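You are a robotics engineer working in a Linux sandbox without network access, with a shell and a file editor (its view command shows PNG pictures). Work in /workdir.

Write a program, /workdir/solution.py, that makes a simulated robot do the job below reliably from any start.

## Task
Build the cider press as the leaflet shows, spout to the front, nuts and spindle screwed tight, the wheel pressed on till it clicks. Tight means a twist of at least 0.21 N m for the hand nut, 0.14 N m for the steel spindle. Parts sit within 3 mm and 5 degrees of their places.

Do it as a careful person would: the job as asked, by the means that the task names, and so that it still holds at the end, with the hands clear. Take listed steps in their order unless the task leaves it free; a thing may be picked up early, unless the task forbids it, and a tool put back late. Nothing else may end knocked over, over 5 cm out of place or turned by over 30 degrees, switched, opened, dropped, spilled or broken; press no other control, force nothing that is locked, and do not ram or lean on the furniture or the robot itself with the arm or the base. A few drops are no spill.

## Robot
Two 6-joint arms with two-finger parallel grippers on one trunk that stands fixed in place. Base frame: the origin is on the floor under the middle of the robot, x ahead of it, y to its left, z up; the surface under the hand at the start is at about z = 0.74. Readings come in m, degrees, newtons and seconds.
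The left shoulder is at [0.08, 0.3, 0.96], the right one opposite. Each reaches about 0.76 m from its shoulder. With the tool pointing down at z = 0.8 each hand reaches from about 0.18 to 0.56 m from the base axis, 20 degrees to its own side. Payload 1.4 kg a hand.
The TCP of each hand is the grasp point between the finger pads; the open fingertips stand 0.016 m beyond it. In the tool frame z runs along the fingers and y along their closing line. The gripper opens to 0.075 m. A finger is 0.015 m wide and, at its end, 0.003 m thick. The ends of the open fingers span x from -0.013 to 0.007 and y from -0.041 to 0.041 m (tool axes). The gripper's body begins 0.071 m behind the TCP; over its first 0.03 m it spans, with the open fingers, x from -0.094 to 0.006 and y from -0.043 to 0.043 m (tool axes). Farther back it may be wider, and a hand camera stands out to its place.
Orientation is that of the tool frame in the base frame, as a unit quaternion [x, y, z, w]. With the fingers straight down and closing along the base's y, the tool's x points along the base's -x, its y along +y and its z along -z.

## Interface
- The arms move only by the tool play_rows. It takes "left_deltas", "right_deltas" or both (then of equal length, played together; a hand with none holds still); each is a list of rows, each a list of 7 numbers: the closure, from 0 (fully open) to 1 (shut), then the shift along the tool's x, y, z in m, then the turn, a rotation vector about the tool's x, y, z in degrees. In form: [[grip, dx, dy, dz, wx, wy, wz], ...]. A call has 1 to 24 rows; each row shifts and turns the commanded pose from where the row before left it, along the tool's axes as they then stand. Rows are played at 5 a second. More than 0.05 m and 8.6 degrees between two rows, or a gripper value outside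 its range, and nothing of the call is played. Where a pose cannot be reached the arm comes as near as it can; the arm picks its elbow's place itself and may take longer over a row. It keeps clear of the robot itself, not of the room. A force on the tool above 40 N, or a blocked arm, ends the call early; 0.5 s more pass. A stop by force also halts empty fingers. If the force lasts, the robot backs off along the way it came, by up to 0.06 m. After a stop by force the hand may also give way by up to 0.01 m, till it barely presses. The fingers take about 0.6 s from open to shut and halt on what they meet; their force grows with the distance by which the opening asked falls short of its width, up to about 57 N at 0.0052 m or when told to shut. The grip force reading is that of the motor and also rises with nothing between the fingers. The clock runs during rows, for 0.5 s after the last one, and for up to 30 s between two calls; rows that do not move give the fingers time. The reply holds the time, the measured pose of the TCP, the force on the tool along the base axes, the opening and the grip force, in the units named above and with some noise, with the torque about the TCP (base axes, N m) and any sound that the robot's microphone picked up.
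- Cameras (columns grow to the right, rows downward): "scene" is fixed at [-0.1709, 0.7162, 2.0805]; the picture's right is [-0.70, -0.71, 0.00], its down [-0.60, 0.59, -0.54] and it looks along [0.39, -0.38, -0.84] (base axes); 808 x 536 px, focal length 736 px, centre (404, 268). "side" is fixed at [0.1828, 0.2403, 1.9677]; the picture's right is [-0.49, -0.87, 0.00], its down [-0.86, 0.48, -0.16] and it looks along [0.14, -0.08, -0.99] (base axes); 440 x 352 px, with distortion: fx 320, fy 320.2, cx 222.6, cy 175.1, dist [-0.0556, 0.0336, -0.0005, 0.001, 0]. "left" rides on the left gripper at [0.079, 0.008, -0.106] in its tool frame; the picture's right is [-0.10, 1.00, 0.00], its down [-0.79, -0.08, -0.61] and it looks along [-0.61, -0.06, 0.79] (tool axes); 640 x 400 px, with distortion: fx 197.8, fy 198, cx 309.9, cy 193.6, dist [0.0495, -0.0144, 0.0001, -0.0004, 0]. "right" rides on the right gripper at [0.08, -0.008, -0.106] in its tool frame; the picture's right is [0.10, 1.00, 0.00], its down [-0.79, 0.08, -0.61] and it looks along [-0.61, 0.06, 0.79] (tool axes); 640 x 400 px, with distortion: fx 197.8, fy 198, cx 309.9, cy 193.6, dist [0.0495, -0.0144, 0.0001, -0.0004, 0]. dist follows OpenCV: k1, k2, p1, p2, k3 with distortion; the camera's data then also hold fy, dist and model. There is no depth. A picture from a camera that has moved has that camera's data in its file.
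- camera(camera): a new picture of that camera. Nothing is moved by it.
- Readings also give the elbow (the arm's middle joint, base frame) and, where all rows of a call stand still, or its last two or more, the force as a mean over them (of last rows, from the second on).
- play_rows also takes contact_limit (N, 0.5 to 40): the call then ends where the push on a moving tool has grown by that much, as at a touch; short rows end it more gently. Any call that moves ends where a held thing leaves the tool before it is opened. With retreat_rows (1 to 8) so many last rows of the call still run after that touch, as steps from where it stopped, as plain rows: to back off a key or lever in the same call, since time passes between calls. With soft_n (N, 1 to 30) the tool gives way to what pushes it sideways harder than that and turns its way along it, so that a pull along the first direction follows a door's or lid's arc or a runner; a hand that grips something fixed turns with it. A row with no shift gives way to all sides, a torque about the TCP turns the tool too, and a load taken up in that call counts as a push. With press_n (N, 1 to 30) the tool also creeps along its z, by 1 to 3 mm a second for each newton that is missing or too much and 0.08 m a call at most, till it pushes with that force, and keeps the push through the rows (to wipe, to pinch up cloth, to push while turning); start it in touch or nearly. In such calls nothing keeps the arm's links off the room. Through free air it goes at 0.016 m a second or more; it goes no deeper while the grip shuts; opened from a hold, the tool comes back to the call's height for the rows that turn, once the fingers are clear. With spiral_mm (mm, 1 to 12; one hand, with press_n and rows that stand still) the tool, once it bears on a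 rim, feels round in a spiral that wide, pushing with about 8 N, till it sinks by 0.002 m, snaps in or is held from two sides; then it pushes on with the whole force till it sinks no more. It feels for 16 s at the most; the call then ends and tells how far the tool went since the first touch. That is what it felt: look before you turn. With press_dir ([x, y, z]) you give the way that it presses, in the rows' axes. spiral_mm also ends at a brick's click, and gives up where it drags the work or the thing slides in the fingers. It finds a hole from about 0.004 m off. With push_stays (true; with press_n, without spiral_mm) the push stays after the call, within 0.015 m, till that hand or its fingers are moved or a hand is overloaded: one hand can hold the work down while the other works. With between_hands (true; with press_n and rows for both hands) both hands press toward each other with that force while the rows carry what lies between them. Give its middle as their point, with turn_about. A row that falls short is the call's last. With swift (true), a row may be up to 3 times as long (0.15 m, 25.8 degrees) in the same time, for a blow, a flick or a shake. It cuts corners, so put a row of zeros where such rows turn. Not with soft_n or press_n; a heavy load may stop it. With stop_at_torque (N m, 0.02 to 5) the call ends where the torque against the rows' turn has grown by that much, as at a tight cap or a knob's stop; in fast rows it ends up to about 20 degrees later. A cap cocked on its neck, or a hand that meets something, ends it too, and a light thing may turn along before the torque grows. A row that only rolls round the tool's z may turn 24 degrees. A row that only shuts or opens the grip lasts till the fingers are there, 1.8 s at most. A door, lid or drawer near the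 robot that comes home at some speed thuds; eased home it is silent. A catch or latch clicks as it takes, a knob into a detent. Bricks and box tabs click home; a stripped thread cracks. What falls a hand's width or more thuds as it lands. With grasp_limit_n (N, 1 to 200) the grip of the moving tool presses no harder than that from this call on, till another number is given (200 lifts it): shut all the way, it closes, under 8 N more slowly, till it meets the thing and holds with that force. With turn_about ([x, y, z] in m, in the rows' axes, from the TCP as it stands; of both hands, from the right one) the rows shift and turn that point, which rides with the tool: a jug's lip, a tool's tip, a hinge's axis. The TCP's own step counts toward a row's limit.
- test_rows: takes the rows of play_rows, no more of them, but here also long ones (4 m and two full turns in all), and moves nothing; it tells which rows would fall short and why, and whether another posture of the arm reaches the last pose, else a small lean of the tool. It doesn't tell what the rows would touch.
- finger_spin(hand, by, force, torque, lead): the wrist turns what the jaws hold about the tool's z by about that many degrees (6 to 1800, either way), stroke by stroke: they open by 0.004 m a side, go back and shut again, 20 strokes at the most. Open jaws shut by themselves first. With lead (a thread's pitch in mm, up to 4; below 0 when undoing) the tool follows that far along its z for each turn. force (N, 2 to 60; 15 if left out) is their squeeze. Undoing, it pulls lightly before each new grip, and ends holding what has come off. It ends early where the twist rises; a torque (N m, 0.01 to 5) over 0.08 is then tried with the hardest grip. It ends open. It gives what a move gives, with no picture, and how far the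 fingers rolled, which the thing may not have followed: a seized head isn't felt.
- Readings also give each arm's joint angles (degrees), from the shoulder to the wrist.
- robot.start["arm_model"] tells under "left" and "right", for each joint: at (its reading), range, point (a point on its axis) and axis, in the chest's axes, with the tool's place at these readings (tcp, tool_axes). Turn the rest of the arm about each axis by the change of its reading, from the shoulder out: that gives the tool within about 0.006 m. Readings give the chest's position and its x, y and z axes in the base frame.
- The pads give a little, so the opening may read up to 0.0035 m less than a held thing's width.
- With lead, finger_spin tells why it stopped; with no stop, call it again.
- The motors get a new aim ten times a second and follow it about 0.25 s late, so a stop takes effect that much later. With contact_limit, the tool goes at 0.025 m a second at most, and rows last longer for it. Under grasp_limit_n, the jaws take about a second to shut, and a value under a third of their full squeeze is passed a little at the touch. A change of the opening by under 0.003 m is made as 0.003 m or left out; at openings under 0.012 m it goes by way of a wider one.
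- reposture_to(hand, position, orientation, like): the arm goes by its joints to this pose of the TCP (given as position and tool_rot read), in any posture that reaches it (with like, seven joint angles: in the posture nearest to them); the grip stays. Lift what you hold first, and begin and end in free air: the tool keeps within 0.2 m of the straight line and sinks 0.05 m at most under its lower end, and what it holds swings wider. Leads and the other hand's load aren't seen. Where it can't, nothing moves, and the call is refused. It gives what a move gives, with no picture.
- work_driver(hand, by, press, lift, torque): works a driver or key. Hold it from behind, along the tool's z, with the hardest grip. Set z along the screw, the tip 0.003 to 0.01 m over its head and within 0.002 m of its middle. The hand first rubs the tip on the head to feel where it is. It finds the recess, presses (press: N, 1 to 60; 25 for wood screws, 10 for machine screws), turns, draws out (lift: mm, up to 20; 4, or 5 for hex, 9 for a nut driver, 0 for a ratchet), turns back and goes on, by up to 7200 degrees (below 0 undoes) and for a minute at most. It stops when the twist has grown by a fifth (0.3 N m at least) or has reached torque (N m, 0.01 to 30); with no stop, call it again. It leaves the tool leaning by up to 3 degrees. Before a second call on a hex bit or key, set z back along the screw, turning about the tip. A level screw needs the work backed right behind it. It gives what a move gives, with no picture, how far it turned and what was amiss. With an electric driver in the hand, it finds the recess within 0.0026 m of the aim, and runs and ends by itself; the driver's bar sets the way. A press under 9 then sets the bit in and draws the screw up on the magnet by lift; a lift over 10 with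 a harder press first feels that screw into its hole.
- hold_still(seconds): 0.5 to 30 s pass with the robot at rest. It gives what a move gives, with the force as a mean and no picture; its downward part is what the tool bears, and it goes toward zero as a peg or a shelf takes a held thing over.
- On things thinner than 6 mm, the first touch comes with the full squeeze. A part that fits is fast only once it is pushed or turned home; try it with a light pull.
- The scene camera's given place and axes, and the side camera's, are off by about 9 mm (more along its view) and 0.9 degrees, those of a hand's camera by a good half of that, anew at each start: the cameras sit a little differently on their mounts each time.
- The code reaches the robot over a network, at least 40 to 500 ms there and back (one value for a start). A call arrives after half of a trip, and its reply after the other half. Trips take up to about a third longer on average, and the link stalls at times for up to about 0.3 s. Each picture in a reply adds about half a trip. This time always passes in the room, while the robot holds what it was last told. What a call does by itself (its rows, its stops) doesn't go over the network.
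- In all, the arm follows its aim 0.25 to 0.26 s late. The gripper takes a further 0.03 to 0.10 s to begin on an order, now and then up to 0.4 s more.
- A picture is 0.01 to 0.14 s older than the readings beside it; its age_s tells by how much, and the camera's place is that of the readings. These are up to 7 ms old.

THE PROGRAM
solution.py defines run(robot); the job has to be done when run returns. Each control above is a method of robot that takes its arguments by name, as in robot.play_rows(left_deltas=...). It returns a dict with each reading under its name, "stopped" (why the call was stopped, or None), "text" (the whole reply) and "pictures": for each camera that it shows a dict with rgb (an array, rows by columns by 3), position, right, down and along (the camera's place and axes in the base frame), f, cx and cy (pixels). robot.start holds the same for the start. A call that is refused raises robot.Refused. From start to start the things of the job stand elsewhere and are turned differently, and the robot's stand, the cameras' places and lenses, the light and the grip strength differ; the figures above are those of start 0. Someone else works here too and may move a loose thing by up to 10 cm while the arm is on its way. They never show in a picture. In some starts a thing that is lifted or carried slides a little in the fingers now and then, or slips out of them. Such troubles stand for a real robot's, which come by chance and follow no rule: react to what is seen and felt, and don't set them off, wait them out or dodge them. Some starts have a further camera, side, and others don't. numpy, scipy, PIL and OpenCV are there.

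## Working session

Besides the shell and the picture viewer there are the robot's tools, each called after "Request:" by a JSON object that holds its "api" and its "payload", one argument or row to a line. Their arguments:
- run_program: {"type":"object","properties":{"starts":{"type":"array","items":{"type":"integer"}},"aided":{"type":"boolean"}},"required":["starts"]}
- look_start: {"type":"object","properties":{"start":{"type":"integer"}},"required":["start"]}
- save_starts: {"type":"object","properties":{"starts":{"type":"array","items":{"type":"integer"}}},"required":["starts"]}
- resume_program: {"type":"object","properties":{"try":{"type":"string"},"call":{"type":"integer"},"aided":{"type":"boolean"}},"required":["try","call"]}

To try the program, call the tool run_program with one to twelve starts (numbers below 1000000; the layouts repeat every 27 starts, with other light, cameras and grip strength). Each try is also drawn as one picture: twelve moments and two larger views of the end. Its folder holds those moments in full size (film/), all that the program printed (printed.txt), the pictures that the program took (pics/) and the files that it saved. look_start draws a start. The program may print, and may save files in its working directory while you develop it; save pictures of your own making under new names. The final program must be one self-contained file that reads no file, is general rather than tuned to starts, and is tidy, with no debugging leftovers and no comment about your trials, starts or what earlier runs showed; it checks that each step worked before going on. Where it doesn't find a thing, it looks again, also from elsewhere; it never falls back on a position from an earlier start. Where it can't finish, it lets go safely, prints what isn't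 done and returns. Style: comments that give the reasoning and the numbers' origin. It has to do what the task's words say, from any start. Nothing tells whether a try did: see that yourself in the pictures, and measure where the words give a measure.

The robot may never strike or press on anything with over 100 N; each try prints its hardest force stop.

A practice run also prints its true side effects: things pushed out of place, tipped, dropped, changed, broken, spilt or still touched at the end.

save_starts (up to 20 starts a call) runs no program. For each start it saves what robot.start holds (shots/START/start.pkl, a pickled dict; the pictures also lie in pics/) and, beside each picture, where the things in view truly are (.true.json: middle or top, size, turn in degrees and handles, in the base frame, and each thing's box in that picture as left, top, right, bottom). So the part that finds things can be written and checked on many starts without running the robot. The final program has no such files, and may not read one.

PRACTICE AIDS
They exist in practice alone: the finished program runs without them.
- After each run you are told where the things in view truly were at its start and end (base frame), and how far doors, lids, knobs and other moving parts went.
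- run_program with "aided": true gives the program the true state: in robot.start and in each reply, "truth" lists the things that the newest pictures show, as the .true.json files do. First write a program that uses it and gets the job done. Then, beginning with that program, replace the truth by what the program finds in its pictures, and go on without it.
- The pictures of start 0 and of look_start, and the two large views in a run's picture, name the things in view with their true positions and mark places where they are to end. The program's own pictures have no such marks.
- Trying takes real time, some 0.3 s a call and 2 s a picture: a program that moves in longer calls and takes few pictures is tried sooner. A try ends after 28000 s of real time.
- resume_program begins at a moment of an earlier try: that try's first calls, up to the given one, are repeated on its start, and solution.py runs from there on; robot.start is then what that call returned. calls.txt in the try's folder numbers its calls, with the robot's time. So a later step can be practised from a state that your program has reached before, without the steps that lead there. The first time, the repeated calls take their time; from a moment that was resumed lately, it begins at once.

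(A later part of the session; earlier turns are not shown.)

```bash
cd /workdir/dev; cat src/87_fetching.py devrun.py exp.py build.py sh.py; cat ../solution.py
```

```text
# --------------------------------------------------------------------------------------
# Getting a part into a hand with a hold that suits its seat: at once, after setting it down
# elsewhere, from the other hand, or after drawing it within reach.
# --------------------------------------------------------------------------------------

# What a second grip counts for, on top of the costs of its postures.
DETOUR = 3.0


class Fetcher(Handler):
    def has_room(self, thing, pose, gap):
        """Whether a thing can lie at this pose: on the table, and this far from all else."""
        points = apply(pose, thing.kind.shape.cloud)
        return ((points[:, :2] @ self.table[:, :2].T + self.table[:, 2]).max() < 0.01
                and all(shape.distances(apply(inverse(at), points), np.full(len(points), gap)).min() > gap
                        for shape, at in self.world.scene([thing])))

    def stopovers(self, thing, poses, rise, takes, gives):
        """For each pose and pair of arms: the costs of each hold for bringing the thing there, and for going on."""
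        scene = self.world.scene([thing])
        for pose in poses:
            firsts = [(take, Site(take.arm, thing.kind, pose, rise, scene, np.isfinite(take.cost))) for take in takes]
            firsts = [(take, leave) for take, leave in firsts if np.isfinite(leave.cost.min())]
            for give in gives if firsts else ():
                if rise or any(take.arm is not give.arm for take, _ in firsts):
                    retake = Site(give.arm, thing.kind, pose, rise, scene, np.isfinite(give.cost))
                    for take, leave in firsts:
                        yield (take.cost + leave.cost).min() + (retake.cost + give.cost).min(), take, leave, retake, give

    def by_table(self, thing, takes, gives):
        """The best way to set a thing down for another hold: its cost, and what does it."""
        spots = self.rng.uniform((0.25, -0.6, TABLE_Z), (0.6, 0.75, TABLE_Z), (1500, 3))
        # Both arms that are to work there should find it at a handy distance, about 0.36 m.
        far = sum(np.min([np.abs(size((spots - shoulder(site.arm.hand)[:3, 3])[:, :2]) - 0.36) for site in sites], 0) ** 2
                  for sites in (takes, gives))
        poses = moved(turn_z(self.rng.uniform(0, 360, len(spots))) @ thing.kind.rests[-1], spots)
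        order = np.argsort(far + self.rng.uniform(0, 0.01, len(spots)))
        free = itertools.islice((pose for pose in poses[order] if self.has_room(thing, pose, 0.02)), 30)
        cost, take, leave, _, _ = min(self.stopovers(thing, free, thing.kind.rise, takes, gives),
                                      key=lambda way: way[0], default=(np.inf,) * 5)

        def do():
            self.take(thing, take, (take.cost + leave.cost).argmin())
            self.set_down(thing, leave.pose)

        return cost + DETOUR, do

    def set_down(self, thing, pose):
        arm, seat = thing.holder, Seat(self.base, inverse(self.base.pose) @ pose, 12, 0)
        self.carry_to(thing, seat)
        self.look(arm)
        arm.follow(arm.line(seat.pose(-0.002) @ inverse(thing.pose)), 0.12, free=False)
        off = (thing.place() - seat.pose())[:3, 3]
        if off[2] > 0.006:
            raise Trouble(f"the {thing.kind.name} did not come down to the table")
        self.world.put(thing, moved(seat.pose(), off * [1, 1, 0]), ROLLING if thing.kind is SPINDLE else SET_DOWN)
        self.back_off(arm)
        self.look(arm)

    def by_hand(self, thing, takes, gives):
        """The best way to pass a thing from one hand to the other: its cost, and what does it."""
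        kind, count = thing.kind, 60
        spots = self.rng.uniform((0.3, -0.12, 0.95), (0.45, 0.12, 1.12), (count, 3))
        poses = moved(turn_z(self.rng.uniform(0, 360, count)) @ turn_x(self.rng.uniform(-70, 70, count))
                      @ turn_y(self.rng.uniform(-25, 25, count)), spots)
        ways = sorted((way for way in self.stopovers(thing, poses, 0, takes, gives) if way[1].arm is not way[4].arm),
                      key=lambda way: way[0])
        (grips, holds), best = holds_of(kind), (np.inf,)
        for least, take, offer, _, give in ways[:10]:
            costs = take.cost + offer.cost
            # The hands need room, so holds that are further apart are tried too.
            for first in [*np.argsort(costs)[:2], *np.argsort(costs + self.rng.uniform(0, 4, len(costs)))[:4]]:
                if least < best[0] and np.isfinite(costs[first]):
                    pose = offer.pose @ kind.alike[offer.turn[first]]
                    joints = take.arm.joints_to(pose @ holds[first])
                    cost = self.meeting(thing, pose, take.arm, joints, grips[first], give)[0] + costs[first]
                    best = min(best, (cost, take, first, pose, give), key=lambda way: way[0])

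        def do():
            _, take, first, pose, give = best
            giver = take.arm
            self.take(thing, take, first)
            turn = kind.alike[size(to_step(thing.pose @ kind.alike @ holds[first])[:, 3:]).argmin()]
            self.go(giver, giver.joints_to(pose @ inverse(thing.pose @ turn)))
            self.world.loosen(thing, GRIPPED)
            self.look(giver)
            cost, retake, second = self.meeting(thing, thing.place(), giver, giver.joints, giver.grip, give)
            if not np.isfinite(cost):
                raise Trouble(f"the other hand cannot get at the {kind.name}")
            self.take(thing, retake, second)

        return best[0] + DETOUR, do

    def meeting(self, thing, pose, giver, joints, grip, give):
        """Cost, site and hold for taking a thing out of a hand, which has to open and draw back afterwards."""
        scene = self.world.scene([thing]) + giver.outline(joints, grip.width) + giver.outline(joints, grip.opening)[:1] \
            + giver.outline(giver.joints_to(giver.tool(joints) @ shift(z=-STANDOFF)), grip.opening)
        retake = Site(give.arm, thing.kind, pose, 0, scene, np.isfinite(give.cost))
        costs = retake.cost + give.cost
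        return costs.min(), retake, costs.argmin()

    def draw_near(self, thing):
        """Draw a ring that is out of reach toward a shoulder, with the shut fingers laid over its near wall."""
        arm = min(self.arms, key=lambda arm: size(thing.middle() - shoulder(arm.hand)[:3, 3]))
        scene, heading, count = self.world.scene([thing]), heading_to(arm.hand, thing.middle()), 600
        pulls = [-length * turn_z(heading + aside)[:3, 0] for length in (0.11, 0.08, 0.05) for aside in (0, -15, 15, -30, 30)]
        pull = next((pull for pull in pulls if all(self.has_room(thing, moved(thing.pose, part * pull), 0.008)
                                                  for part in (0.5, 0.75, 1))), None)
        if pull is None or thing.kind not in (RING, HOOP):
            raise Trouble(f"the {thing.kind.name} is out of reach")
        top = TABLE_Z + 2 * thing.kind.shape.half[2]
        # The fingertips go 12 mm past the wall's inner edge, so that they sink a little behind it.
        tip = np.r_[(thing.middle() + 0.04 * unit(pull))[:2], top - 0.002]
        tilts = self.rng.uniform(40, 68, count)
        tools = leaning(tip, heading + self.rng.uniform(-15, 15, count), tilts, self.rng.uniform(-110, 110, count)) \
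            @ shift(z=-FINGER[0, 0] * MM)
        costs = 0.1 * tilts
        for by in (-0.004 * UP, 0.025 * UP, pull - 0.004 * UP):
            joints = arm.joints_to(moved(tools, by))
            costs = costs + strain(joints) + np.where(clearance(arm, joints, 0, scene) > 0.8, 0, np.inf)
        if not np.isfinite(costs.min()):
            raise Trouble(f"the {thing.kind.name} is out of reach")
        hook = inverse(thing.pose) @ tools[costs.argmin()]
        print("hook tilt", tilts[costs.argmin()], costs.min(), arm.joints_to(tools[costs.argmin()]), pull)
        self.park(self.world.other(arm))
        self.go(arm, arm.joints_to(moved(thing.pose @ hook, 0.025 * UP)), 0)
        self.look(arm)
        arm.follow(arm.line(thing.pose @ hook), 0.15, free=False)
        start, tool = thing.pose, arm.tool()
        arm.push(np.linspace(1, 3, 4))
        arm.follow(arm.line(moved(tool, pull), tool), 0.2, free=False, press=3)
        drawn = (arm.tool() - tool)[:3, 3] * [1, 1, 0]
        arm.follow(arm.line(moved(arm.tool(), 0.04 * UP)), 0.3, free=False)
        self.world.put(thing, moved(start, drawn), (0.012, 0.012, 0.0001, 0.05, 0.05, 12))
        self.look(arm)

    def fetch(self, things, seat):
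        """Take one of these like things with a hold that suits the seat.  Returns it."""
        kind = things[0].kind
        for _ in range(5):
            gives = [seat.site(arm, kind, self.world.scene(things[:len(things) == 1])) for arm in self.arms]
            gives, ways = [give for give in gives if np.isfinite(give.cost.min())], []
            if not gives:
                raise Trouble(f"the place of the {kind.name} is out of reach")
            for thing, give in itertools.product(things, gives):
                take = Site(give.arm, kind, thing.pose, kind.rise, self.world.scene([thing]), np.isfinite(give.cost))
                costs = take.cost + give.cost
                # Of like things, those that the other arm can reach are kept for it.
                spare = 5 * size(thing.middle() - shoulder(self.world.other(give.arm).hand)[:3, 3])
                ways.append((costs.min() - spare, costs.min(), thing, functools.partial(self.take, thing, take, costs.argmin())))
            _, cost, thing, do = min(ways, key=lambda way: way[0])
            note = "direct %.1f" % cost
            if cost > AWKWARD:
                sites = {thing: [Site(arm, kind, thing.pose, kind.rise, self.world.scene([thing])) for arm in self.arms]
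                         for thing in things}
                handy = min(things, key=lambda thing: min(site.cost.min() for site in sites[thing]))
                takes = [site for site in sites[handy] if np.isfinite(site.cost.min())]
                for detour in (self.by_hand, self.by_table) if kind in (STAVE, BEAM) else (self.by_table, self.by_hand):
                    if takes and (cost > AWKWARD if note.startswith("direct") else np.isinf(cost)):
                        other = detour(handy, takes, gives)
                        note = "%s %.1f (%s)" % (detour.__name__, other[0], note)
                        if other[0] < cost:
                            (cost, do), thing = other, handy
                if np.isinf(cost):
                    thing, do = handy, functools.partial(self.draw_near, handy)
            print("fetch", kind.name, note)
            do()
            if thing.holder is not None:
                return thing
        raise Trouble(f"no hold was found for the {kind.name}")
"""Development harness: counts calls, saves states for offline replay and for resume_program."""
import sys,time,pickle,copyreg,os,glob,traceback
sys.path.insert(0,'/workdir');sys.path.insert(0,'/workdir/dev')
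import numpy as np,cv2
np.set_printoptions(precision=2,suppress=True,linewidth=200)
import sol
from sol import *
KINDS={k.name:k for k in vars(sol).values() if isinstance(k,Kind)}
def kind_named(n): return KINDS[n]
copyreg.pickle(Kind,lambda k:(kind_named,(k.name,)))
_si=Shape.__init__
Shape.__init__=lambda s,solids:_si(s,[(c if c.ndim==3 else c.reshape(2,-1,3),a,b) for c,a,b in solids])
copyreg.pickle(Shape,lambda s:(Shape,(s.solids,)))
class Proxy:
    def __init__(s,robot): s.robot=robot;s.n=0;s.start=robot.start;s.Refused=robot.Refused;s.truth={};s.t=0;s.wait=0;s.last=None
    def __getattr__(s,name):
        if name.startswith('__'): raise AttributeError(name)
        def call(**kw):
            t=time.time();s.n+=1;r=getattr(s.robot,name)(**kw);s.wait+=time.time()-t;s.t=r.get('t',s.t)
            if name=='camera': s.last=r
            return r
        return call
    def __reduce__(s): return (int,(s.n,))
def save(obj,name):
    with open(name,'wb') as f: pickle.dump(obj,f)
def strip(arm_list):
    for a in arm_list: a.reply={k:v for k,v in a.reply.items() if k!='pictures'}
VERBOSE=[1]
_absorb=World.absorb
def absorb(self,shot,*a,**k):
    rb=shot.arm.robot
    if isinstance(rb,Proxy):
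        if not hasattr(shot,'n'): shot.n=rb.n;shot.truth=(rb.last or {}).get('truth')
        strip(self.arms);os.makedirs('st',exist_ok=True);rgb=shot.picture.rgb;shot.picture.rgb=None
        if not os.path.exists('st/%04d.pkl'%shot.n): save((self,shot),'st/%04d.pkl'%shot.n)
        shot.picture.rgb=rgb
    t=time.process_time();cam=shot.arm.camera(shot.joints);r=_absorb(self,shot,*a,**k)
    if VERBOSE[0]:
        d=to_step(inverse(cam)@shot.picture.pose)
        print('  #%s %s cam %.1fmm %.2f° (%.1fs)'%(getattr(shot,'n','?'),shot.arm.hand[0],size(d[:3])*1e3,size(d[3:]),time.process_time()-t),' '.join('%s%s%d/%d'%(x.kind.name[:3],'*' if x.holder else '',x.match*100,x.points) for x in self.things if x.points>7 and (VERBOSE[0]>1 or x.holder or not x.confirmed() or x.kind is BASE)))
    return r
World.absorb=absorb
_shot=Shot.__init__
def shot_init(self,arm,other):
    _shot(self,arm,other)
    if isinstance(arm.robot,Proxy): self.n=arm.robot.n;self.truth=(arm.robot.last or {}).get('truth')
Shot.__init__=shot_init
def rundir(run): return sorted(glob.glob(f'/workdir/runs/{run}')or glob.glob(f'/workdir/runs/{run}*'))[-1] if not run.startswith('/') else run
def picfile(run,n):
    run=rundir(run)
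    fs=sorted((f for f in glob.glob(f'{run}/pics/*.png') if not os.path.basename(f).startswith('000')),key=lambda f:int(os.path.basename(f).split('_')[0]))
    cs=[int(l.split()[0]) for l in open(f'{run}/calls.txt') if l.split()[-1]=='camera']
    return fs[cs.index(n)-len(cs)]
def load(run,n):
    """(world, shot) as they were before picture n was absorbed"""
    run=rundir(run)
    w,s=pickle.load(open(f'{run}/st/%04d.pkl'%n,'rb'))
    w.rng=getattr(w,'rng',np.random.default_rng(0))
    s.picture.rgb=cv2.imread(picfile(run,n))[...,::-1].astype(np.float32)
    return w,s
def draw(w,shot,scale=2,crop=None,extra=(),gamma=.8):
    pic=shot.picture;scene=w.scene()+list(extra);n=len(scene);scene+=shot.aim()
    im=np.clip((pic.rgb[...,::-1]/np.percentile(pic.rgb,90))**gamma*220,0,255).astype(np.uint8);im=cv2.resize(im,None,fx=scale,fy=scale,interpolation=cv2.INTER_CUBIC)
    for k in range(n+1):
        e=Edges(pic,scene,k)
        for (u,v),su in zip((e.pixels+.5)*scale-.5,e.sure):
            cv2.circle(im,(int(round(u*8)),int(round(v*8))),5,(0,255,0) if su else (255,255,0),-1,cv2.LINE_AA,3)
    if crop is not None: im=im[int(crop[1]*scale):int(crop[3]*scale),int(crop[0]*scale):int(crop[2]*scale)]
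    return im
def show(run,ns,scale=1.5,crop=(60,0,580,260),cols=2,fit=True,out='/workdir/tmp/a.png'):
    from montage import montage
    ims=[]
    for n in ns:
        w,s=load(run,n)
        if fit: w.absorb(s)
        ims.append(draw(w,s,scale,crop))
    cv2.imwrite(out,montage(ims,cols,labels=ns))
import json
def offline_shot(f,arm,other=None):
    d=json.load(open(f[:-4]+'.json'));d['rgb']=cv2.imread(f)[...,::-1]
    s=Shot.__new__(Shot);s.arm=arm;s.picture=Picture(d);s.joints=joints_for(arm.hand,s.picture.pose@inverse(arm.mount));s.width=75;s.other=[] if other is None else other.outline()
    return s
# ---- snapshots for resume_program, and traces
GRIPS={id(g):(k.name,i) for k in KINDS.values() for i,g in enumerate(k.grips)}
def grip_named(k,i): return KINDS[k].grips[min(i,len(KINDS[k].grips)-1)]
copyreg.pickle(Grip,lambda g:(grip_named,GRIPS[id(g)]))
def snap(b,name):
    rb=b.arms[0].robot;strip(b.arms);os.makedirs('snap',exist_ok=True);save(b,'snap/%s.pkl'%name);print('== snap',name,'call',rb.n,'t',rb.t)
def restore(rb,run,name):
    b=pickle.load(open(rundir(run)+'/snap/%s.pkl'%name,'rb'));rb.n=b.arms[0].robot
    for a in b.arms: a.robot=rb
    return b
def mm(step): return '[%s | %s]'%(' '.join('%.1f'%v for v in step[:3]*1e3),' '.join('%.1f'%v for v in step[3:]))
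def force(arm):
    r=arm.reply;return np.array(r.get(arm.hand+'_mean force',r[arm.hand+'_force']))
def rel(thing,seat): return to_step(inverse(shift(*seat.pose()[:3,3]))@thing.place()@inverse(moved(seat.pose(),-seat.pose()[:3,3])))
def tell(tag,thing,seat,arm=None):
    arm=arm or thing.holder;print('   ',tag,arm.robot.n,mm(rel(thing,seat)),'F',force(arm).round(1),'w%.1f'%(arm.width*1e3),arm.reply.get('sound',''),arm.reply['stopped'] or '')
def truth(b,name):
    rb=b.arms[0].robot;return [(np.round(np.array(t['centre'])*1e3).astype(int).tolist(),t.get('yaw')) for t in (rb.last or {}).get('truth',[]) if name in t['name']]
FOLLOW=[]
_follow=Arm.follow
def follow(self,stops,*a,**k):
    if not isinstance(self.robot,Proxy): return _follow(self,stops,*a,**k)
    j0=self.joints.copy();m0=joints_for(self.hand,self.read);g=np.array(stops[-1]);lead={w:self.aim(g,w)-g+w*k.get('urge',0) for w in (1,-1)};last=g-(np.array(stops[-2]) if len(stops)>1 else j0)
    try: return _follow(self,stops,*a,**k)
    finally:
        FOLLOW.append(dict(n=self.robot.n,hand=self.hand,j0=j0,m0=m0,goal=np.array(stops[-1]),j1=self.joints.copy(),m1=joints_for(self.hand,self.read),lead=lead,a=a,k=k,stops=len(stops),last=last,held=self.held and self.held.kind.name,F=force(self)))
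        if len(FOLLOW)%10==0: save(FOLLOW,'follow.pkl')
Arm.follow=follow
Handler.report=lambda b,tag,th,seat,arm=None:tell(tag,th,seat,arm)
from devrun import *
def S(x,y,z): return shift(x*MM,y*MM,z*MM)
def pick_stave(b,seat):
    w=b.world;opts=[]
    for a in b.arms:
        gv=Site(a,STAVE,seat.pose(.008),.02,w.scene())
        for st in w.all_of(STAVE):
            if st.seated: continue
            tk=Site(a,STAVE,st.pose,.032,w.scene([st]),np.isfinite(gv.cost));c=tk.cost+gv.cost
            opts.append((c.min()-5*size(st.middle()-shoulder(w.other(a).hand)[:3,3]),c.min(),tk,c.argmin(),st))
    _,c,tk,hold,st=min(opts,key=lambda o:o[0]);print('stave plan',tk.arm.hand,'cost %.1f'%c,'tw'[hold//120],'tilt %.0f'%lean_of(st.pose@holds_of(STAVE)[1][hold]@turn_x(180)))
    b.take(st,tk,hold);print('   held',mm(to_step(st.pose)),'w',tk.arm.width);return st
def main(robot,run,name,f):
    t=time.time();rb=Proxy(robot);b=restore(rb,run,name);b.world.rng=b.rng;b.__class__=getattr(sol,"Builder",Fetcher)
    if not hasattr(b,"table"): b.table=restore(Proxy(robot),"021_"+run.split("_")[1],"survey").table_outline()
    try: f(b)
    except Exception: traceback.print_exc(file=sys.stdout)
    save(FOLLOW,'follow.pkl');print('time %.0f wait %.0f robot %.0f calls %d'%(time.time()-t,rb.wait,rb.t,rb.n))
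def close_view(b,arm,target,distance,elev,unlike=()):
    """dev: picture from about this elevation"""
    rng=b.rng;count=6000;scene=b.obstacles(arm)
    rays=unit(np.c_[rng.uniform(-.45,-.08,count),rng.uniform(-.4,.4,count),np.ones(count)])
    d=distance*rng.uniform(1,1.8,count);ahead=arm.mount[:3,3]+rays*d[:,None]
    tools=leaning(target,heading_to(arm.hand,target)+rng.uniform(-100,100,count),rng.uniform(-30,75,count),rng.uniform(-100,100,count))@shift(*-ahead.T)
    J=arm.joints_to(tools);eye=(tools@arm.mount)[:,:3,3];v=unit(eye-target);el=np.degrees(np.arcsin(v[:,2]))
    cost=.3*strain(J)+12*d/distance+np.abs(el-elev)/3
    for u in unlike: cost=cost+8*np.exp(-(size(v-u)/.6)**2)
    best=np.argsort(cost)[:min(np.isfinite(cost).sum(),900)]
    if not len(best): return
    for k in best[clearance(arm,J[best],arm.opening,scene,.012)>1]:
        s=target-eye[k]
        if first_hits(shift(*eye[k]),unit(s)[None],scene)[0][0]>size(s)-.025:
            b.park(b.world.other(arm))
            try: b.go(arm,J[k],WIDEST)
            except Trouble: continue
            sh=b.look(arm);print('view',sh.n,'d %.0f el %.0f'%(d[k]*1e3,el[k]),sh.picture.pixels(apply(inverse(sh.picture.pose),target)).round());return v[k]
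def put(b,things,seat,name=None):
    th=b.fetch(things,seat);b.carry_to(th,seat);b.insert(th,seat);b.let_go(th,seat);th.seated=True
    if name: snap(b,name)
    return th
def one(b,kind): return b.world.all_of(kind)[0]
import glob,sys
def text(): return ''.join(open(f).read().rstrip('\n')+'\n\n' for f in sorted(glob.glob('/workdir/dev/src/*.py'))).rstrip('\n')+'\n'
open('/workdir/dev/sol.py','w').write(text())
from devrun import *
VERBOSE[0]=0
import argparse
p=argparse.ArgumentParser();p.add_argument('run');p.add_argument('ns',type=int,nargs='+');p.add_argument('-s',type=float,default=1.5);p.add_argument('-c',type=int,nargs=4,default=(60,0,580,260));p.add_argument('-n',type=int,default=2);p.add_argument('--raw',action='store_true');p.add_argument('--nofit',action='store_true')
a=p.parse_args()
if a.raw:
    from montage import montage
    ims=[cv2.resize(cv2.imread(picfile(a.run,n))[a.c[1]:a.c[3],a.c[0]:a.c[2]],None,fx=a.s,fy=a.s,interpolation=cv2.INTER_CUBIC) for n in a.ns]
    cv2.imwrite('/workdir/tmp/a.png',montage(ims,a.n,labels=a.ns))
else: show(a.run,a.ns,a.s,a.c,a.n,not a.nofit)
import sys; sys.path.insert(0,'/workdir/dev')
from exp import *
def f(b):
    w=b.world;VERBOSE[0]=1
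    pan=one(b,PAN)
    ring=put(b,w.all_of(RING),Seat(pan,S(0,0,3.6),8,1,2.5),'ring')
    y0=round(yaw_of(ring.pose)/45)*45
    for k in (0,4,1,7,2,5,3,6):
        print('slot',k);put(b,[s for s in w.all_of(STAVE) if not s.seated],Seat(ring,turn_z(45*k-y0)@S(60.4,0,4)@turn_z(90),16,.8,7),'stave%d'%k)
def run(robot): main(robot,'022_start0','pan',f)
```

View /workdir/start0/pics/000_scene.png

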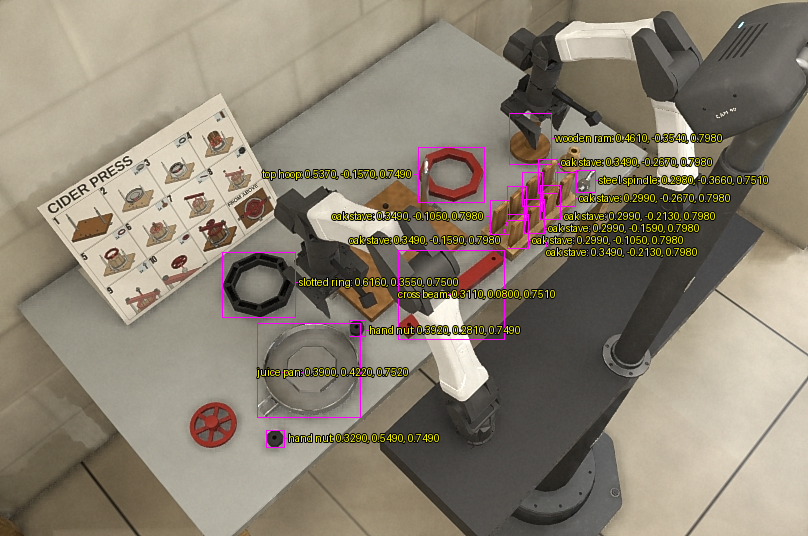

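```bash
cd /workdir; ls; ls runs | tail -12; ls runs/023_start0; ls start0 start0/pics; tail -60 runs/023_start0/printed.txt
```

```text
__pycache__
dev
montage.py
pics
runs
shots
solution.py
start0
tmp
016_start0
017_start0
018_start0
019_start0
020_start0
021_start0
021_start11
021_start13
021_start25
021_start8
022_start0
023_start0
calls.txt
film
film.png
follow.pkl
pics
printed.txt
snap
solution.py
st
start0:
pics

start0/pics:
000_left.json
000_left.png
000_right.json
000_right.png
000_scene.json
000_scene.png
000_side.json
000_side.png
== snap stave5 call 403 t 654.4
slot 3
fetch stave direct 1.7
  #407 r cam 3.1mm 0.50° (0.2s) bas95/98
  #409 r cam 1.7mm 0.27° (0.2s) bas94/98
  #413 r cam 1.3mm 0.11° (0.2s) bas91/93 sta33/12
  #419 r cam 1.0mm 0.19° (0.2s) bas93/116 sta*94/118
  #422 r cam 2.3mm 0.35° (0.3s) bas97/77 sta*100/14
  #429 r cam 1.7mm 0.24° (0.3s) bas98/72 sta*96/30
  #436 r cam 1.2mm 0.16° (0.2s) bas98/71 sta*97/41
  #443 r cam 0.2mm 0.03° (0.3s) bas100/76 sta*95/41
  #448 r cam 0.1mm 0.03° (0.2s) bas97/74 sta*97/40
  #450 r cam 0.3mm 0.03° (0.2s) bas100/76 sta*97/41
    hover 450 [0.4 0.7 20.0 | -1.5 1.4 0.1] F [-0.6 -0.8 -1.2] w9.0  
    down 451 [0.8 1.2 19.7 | -1.6 1.4 0.1] F [-1.8 -1.8 -0.2] w9.0  
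    down 452 [1.2 1.7 15.9 | -1.2 1.1 0.1] F [ 1.8  1.7 -0.9] w9.0  
    down 454 [2.2 2.7 12.7 | 0.7 -0.6 0.1] F [ 1.3  0.7 -0.3] w9.0  
  #455 r cam 1.3mm 0.28° (0.3s) bas100/73 sta*100/45
    look 455 [4.4 2.2 13.1 | 0.9 -0.8 -0.1] F [ 1.3  0.7 -0.3] w9.0  
  #457 r cam 0.2mm 0.04° (0.2s) bas100/72 sta*95/22
  #463 r cam 2.3mm 0.31° (0.2s) bas100/77 sta*92/65
  #470 r cam 2.6mm 0.32° (0.2s) bas97/76 sta*100/42
  #473 r cam 2.1mm 0.35° (0.2s) bas93/77 sta*93/65
  #475 r cam 2.6mm 0.33° (0.3s) bas94/76 sta*100/23
  #477 r cam 2.4mm 0.32° (0.3s) bas98/77 sta*100/67
    hover 478 [0.1 1.5 21.9 | -1.3 1.1 0.1] F [-0.6 -0.5  0.4] w9.0  
    down 479 [-1.1 0.1 14.9 | -1.9 1.6 0.1] F [-1.3 -0.9 -1.4] w9.0  
    down 480 [1.8 2.5 16.3 | -1.1 1.0 0.1] F [ 1.4  1.2 -0.3] w9.0  
    down 482 [1.4 2.4 7.4 | 0.5 -0.3 -0.1] F [-0.5  0.1  0.4] w9.0  
  #483 r cam 1.5mm 0.15° (0.3s) bas100/81 sta*100/40
    look 483 [2.5 1.7 7.8 | 0.6 -0.1 -0.1] F [-0.5  0.1  0.4] w9.0  
  #486 r cam 2.8mm 0.45° (0.2s) bas91/83
    left 486 [-0.0 -1.4 -0.3 | -1.6 0.4 0.4] F [ 0.2  0.2 -0.7] w24.0  
== snap stave3 call 486 t 782.7
slot 6
fetch stave direct 1.6
  #488 r cam 0.4mm 0.34° (0.2s) bas95/124
  #495 r cam 0.3mm 0.07° (0.2s) bas96/119
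  #502 r cam 1.3mm 0.33° (0.2s) bas95/128
  #511 r cam 1.2mm 0.29° (0.2s) bas95/148 sta*87/116
Traceback (most recent call last):
  File "/workdir/dev/exp.py", line 16, in main
    try: f(b)
         ~^^^
  File "solution.py", line 9, in f
    print('slot',k);put(b,[s for s in w.all_of(STAVE) if not s.seated],Seat(ring,turn_z(45*k-y0)@S(60.4,0,4)@turn_z(90),16,.8,7),'stave%d'%k)
                    ~~~^^^^^^^^^^^^^^^^^^^^^^^^^^^^^^^^^^^^^^^^^^^^^^^^^^^^^^^^^^^^^^^^^^^^^^^^^^^^^^^^^^^^^^^^^^^^^^^^^^^^^^^^^^^^^^^^^^^^^^
  File "/workdir/dev/exp.py", line 38, in put
    th=b.fetch(things,seat);b.carry_to(th,seat);b.insert(th,seat);b.let_go(th,seat);th.seated=True
                            ~~~~~~~~~~^^^^^^^^^
  File "/workdir/dev/sol.py", line 1662, in carry_to
    self.go(arm, arm.joints_to(moved(tools[cost.argmin()], rise * UP)))
    ~~~~~~~^^^^^^^^^^^^^^^^^^^^^^^^^^^^^^^^^^^^^^^^^^^^^^^^^^^^^^^^^^^^
  File "/workdir/dev/sol.py", line 1496, in go
    stops = route(arm, joints, self.obstacles(arm), max(opening, arm.width) if arm.held is None else arm.width,
  File "/workdir/dev/sol.py", line 1385, in route
    raise Trouble(f"no free way was found for the {arm.hand} arm")
sol.Trouble: no free way was found for the right arm
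time 737 wait 697 robot 820 calls 511
```

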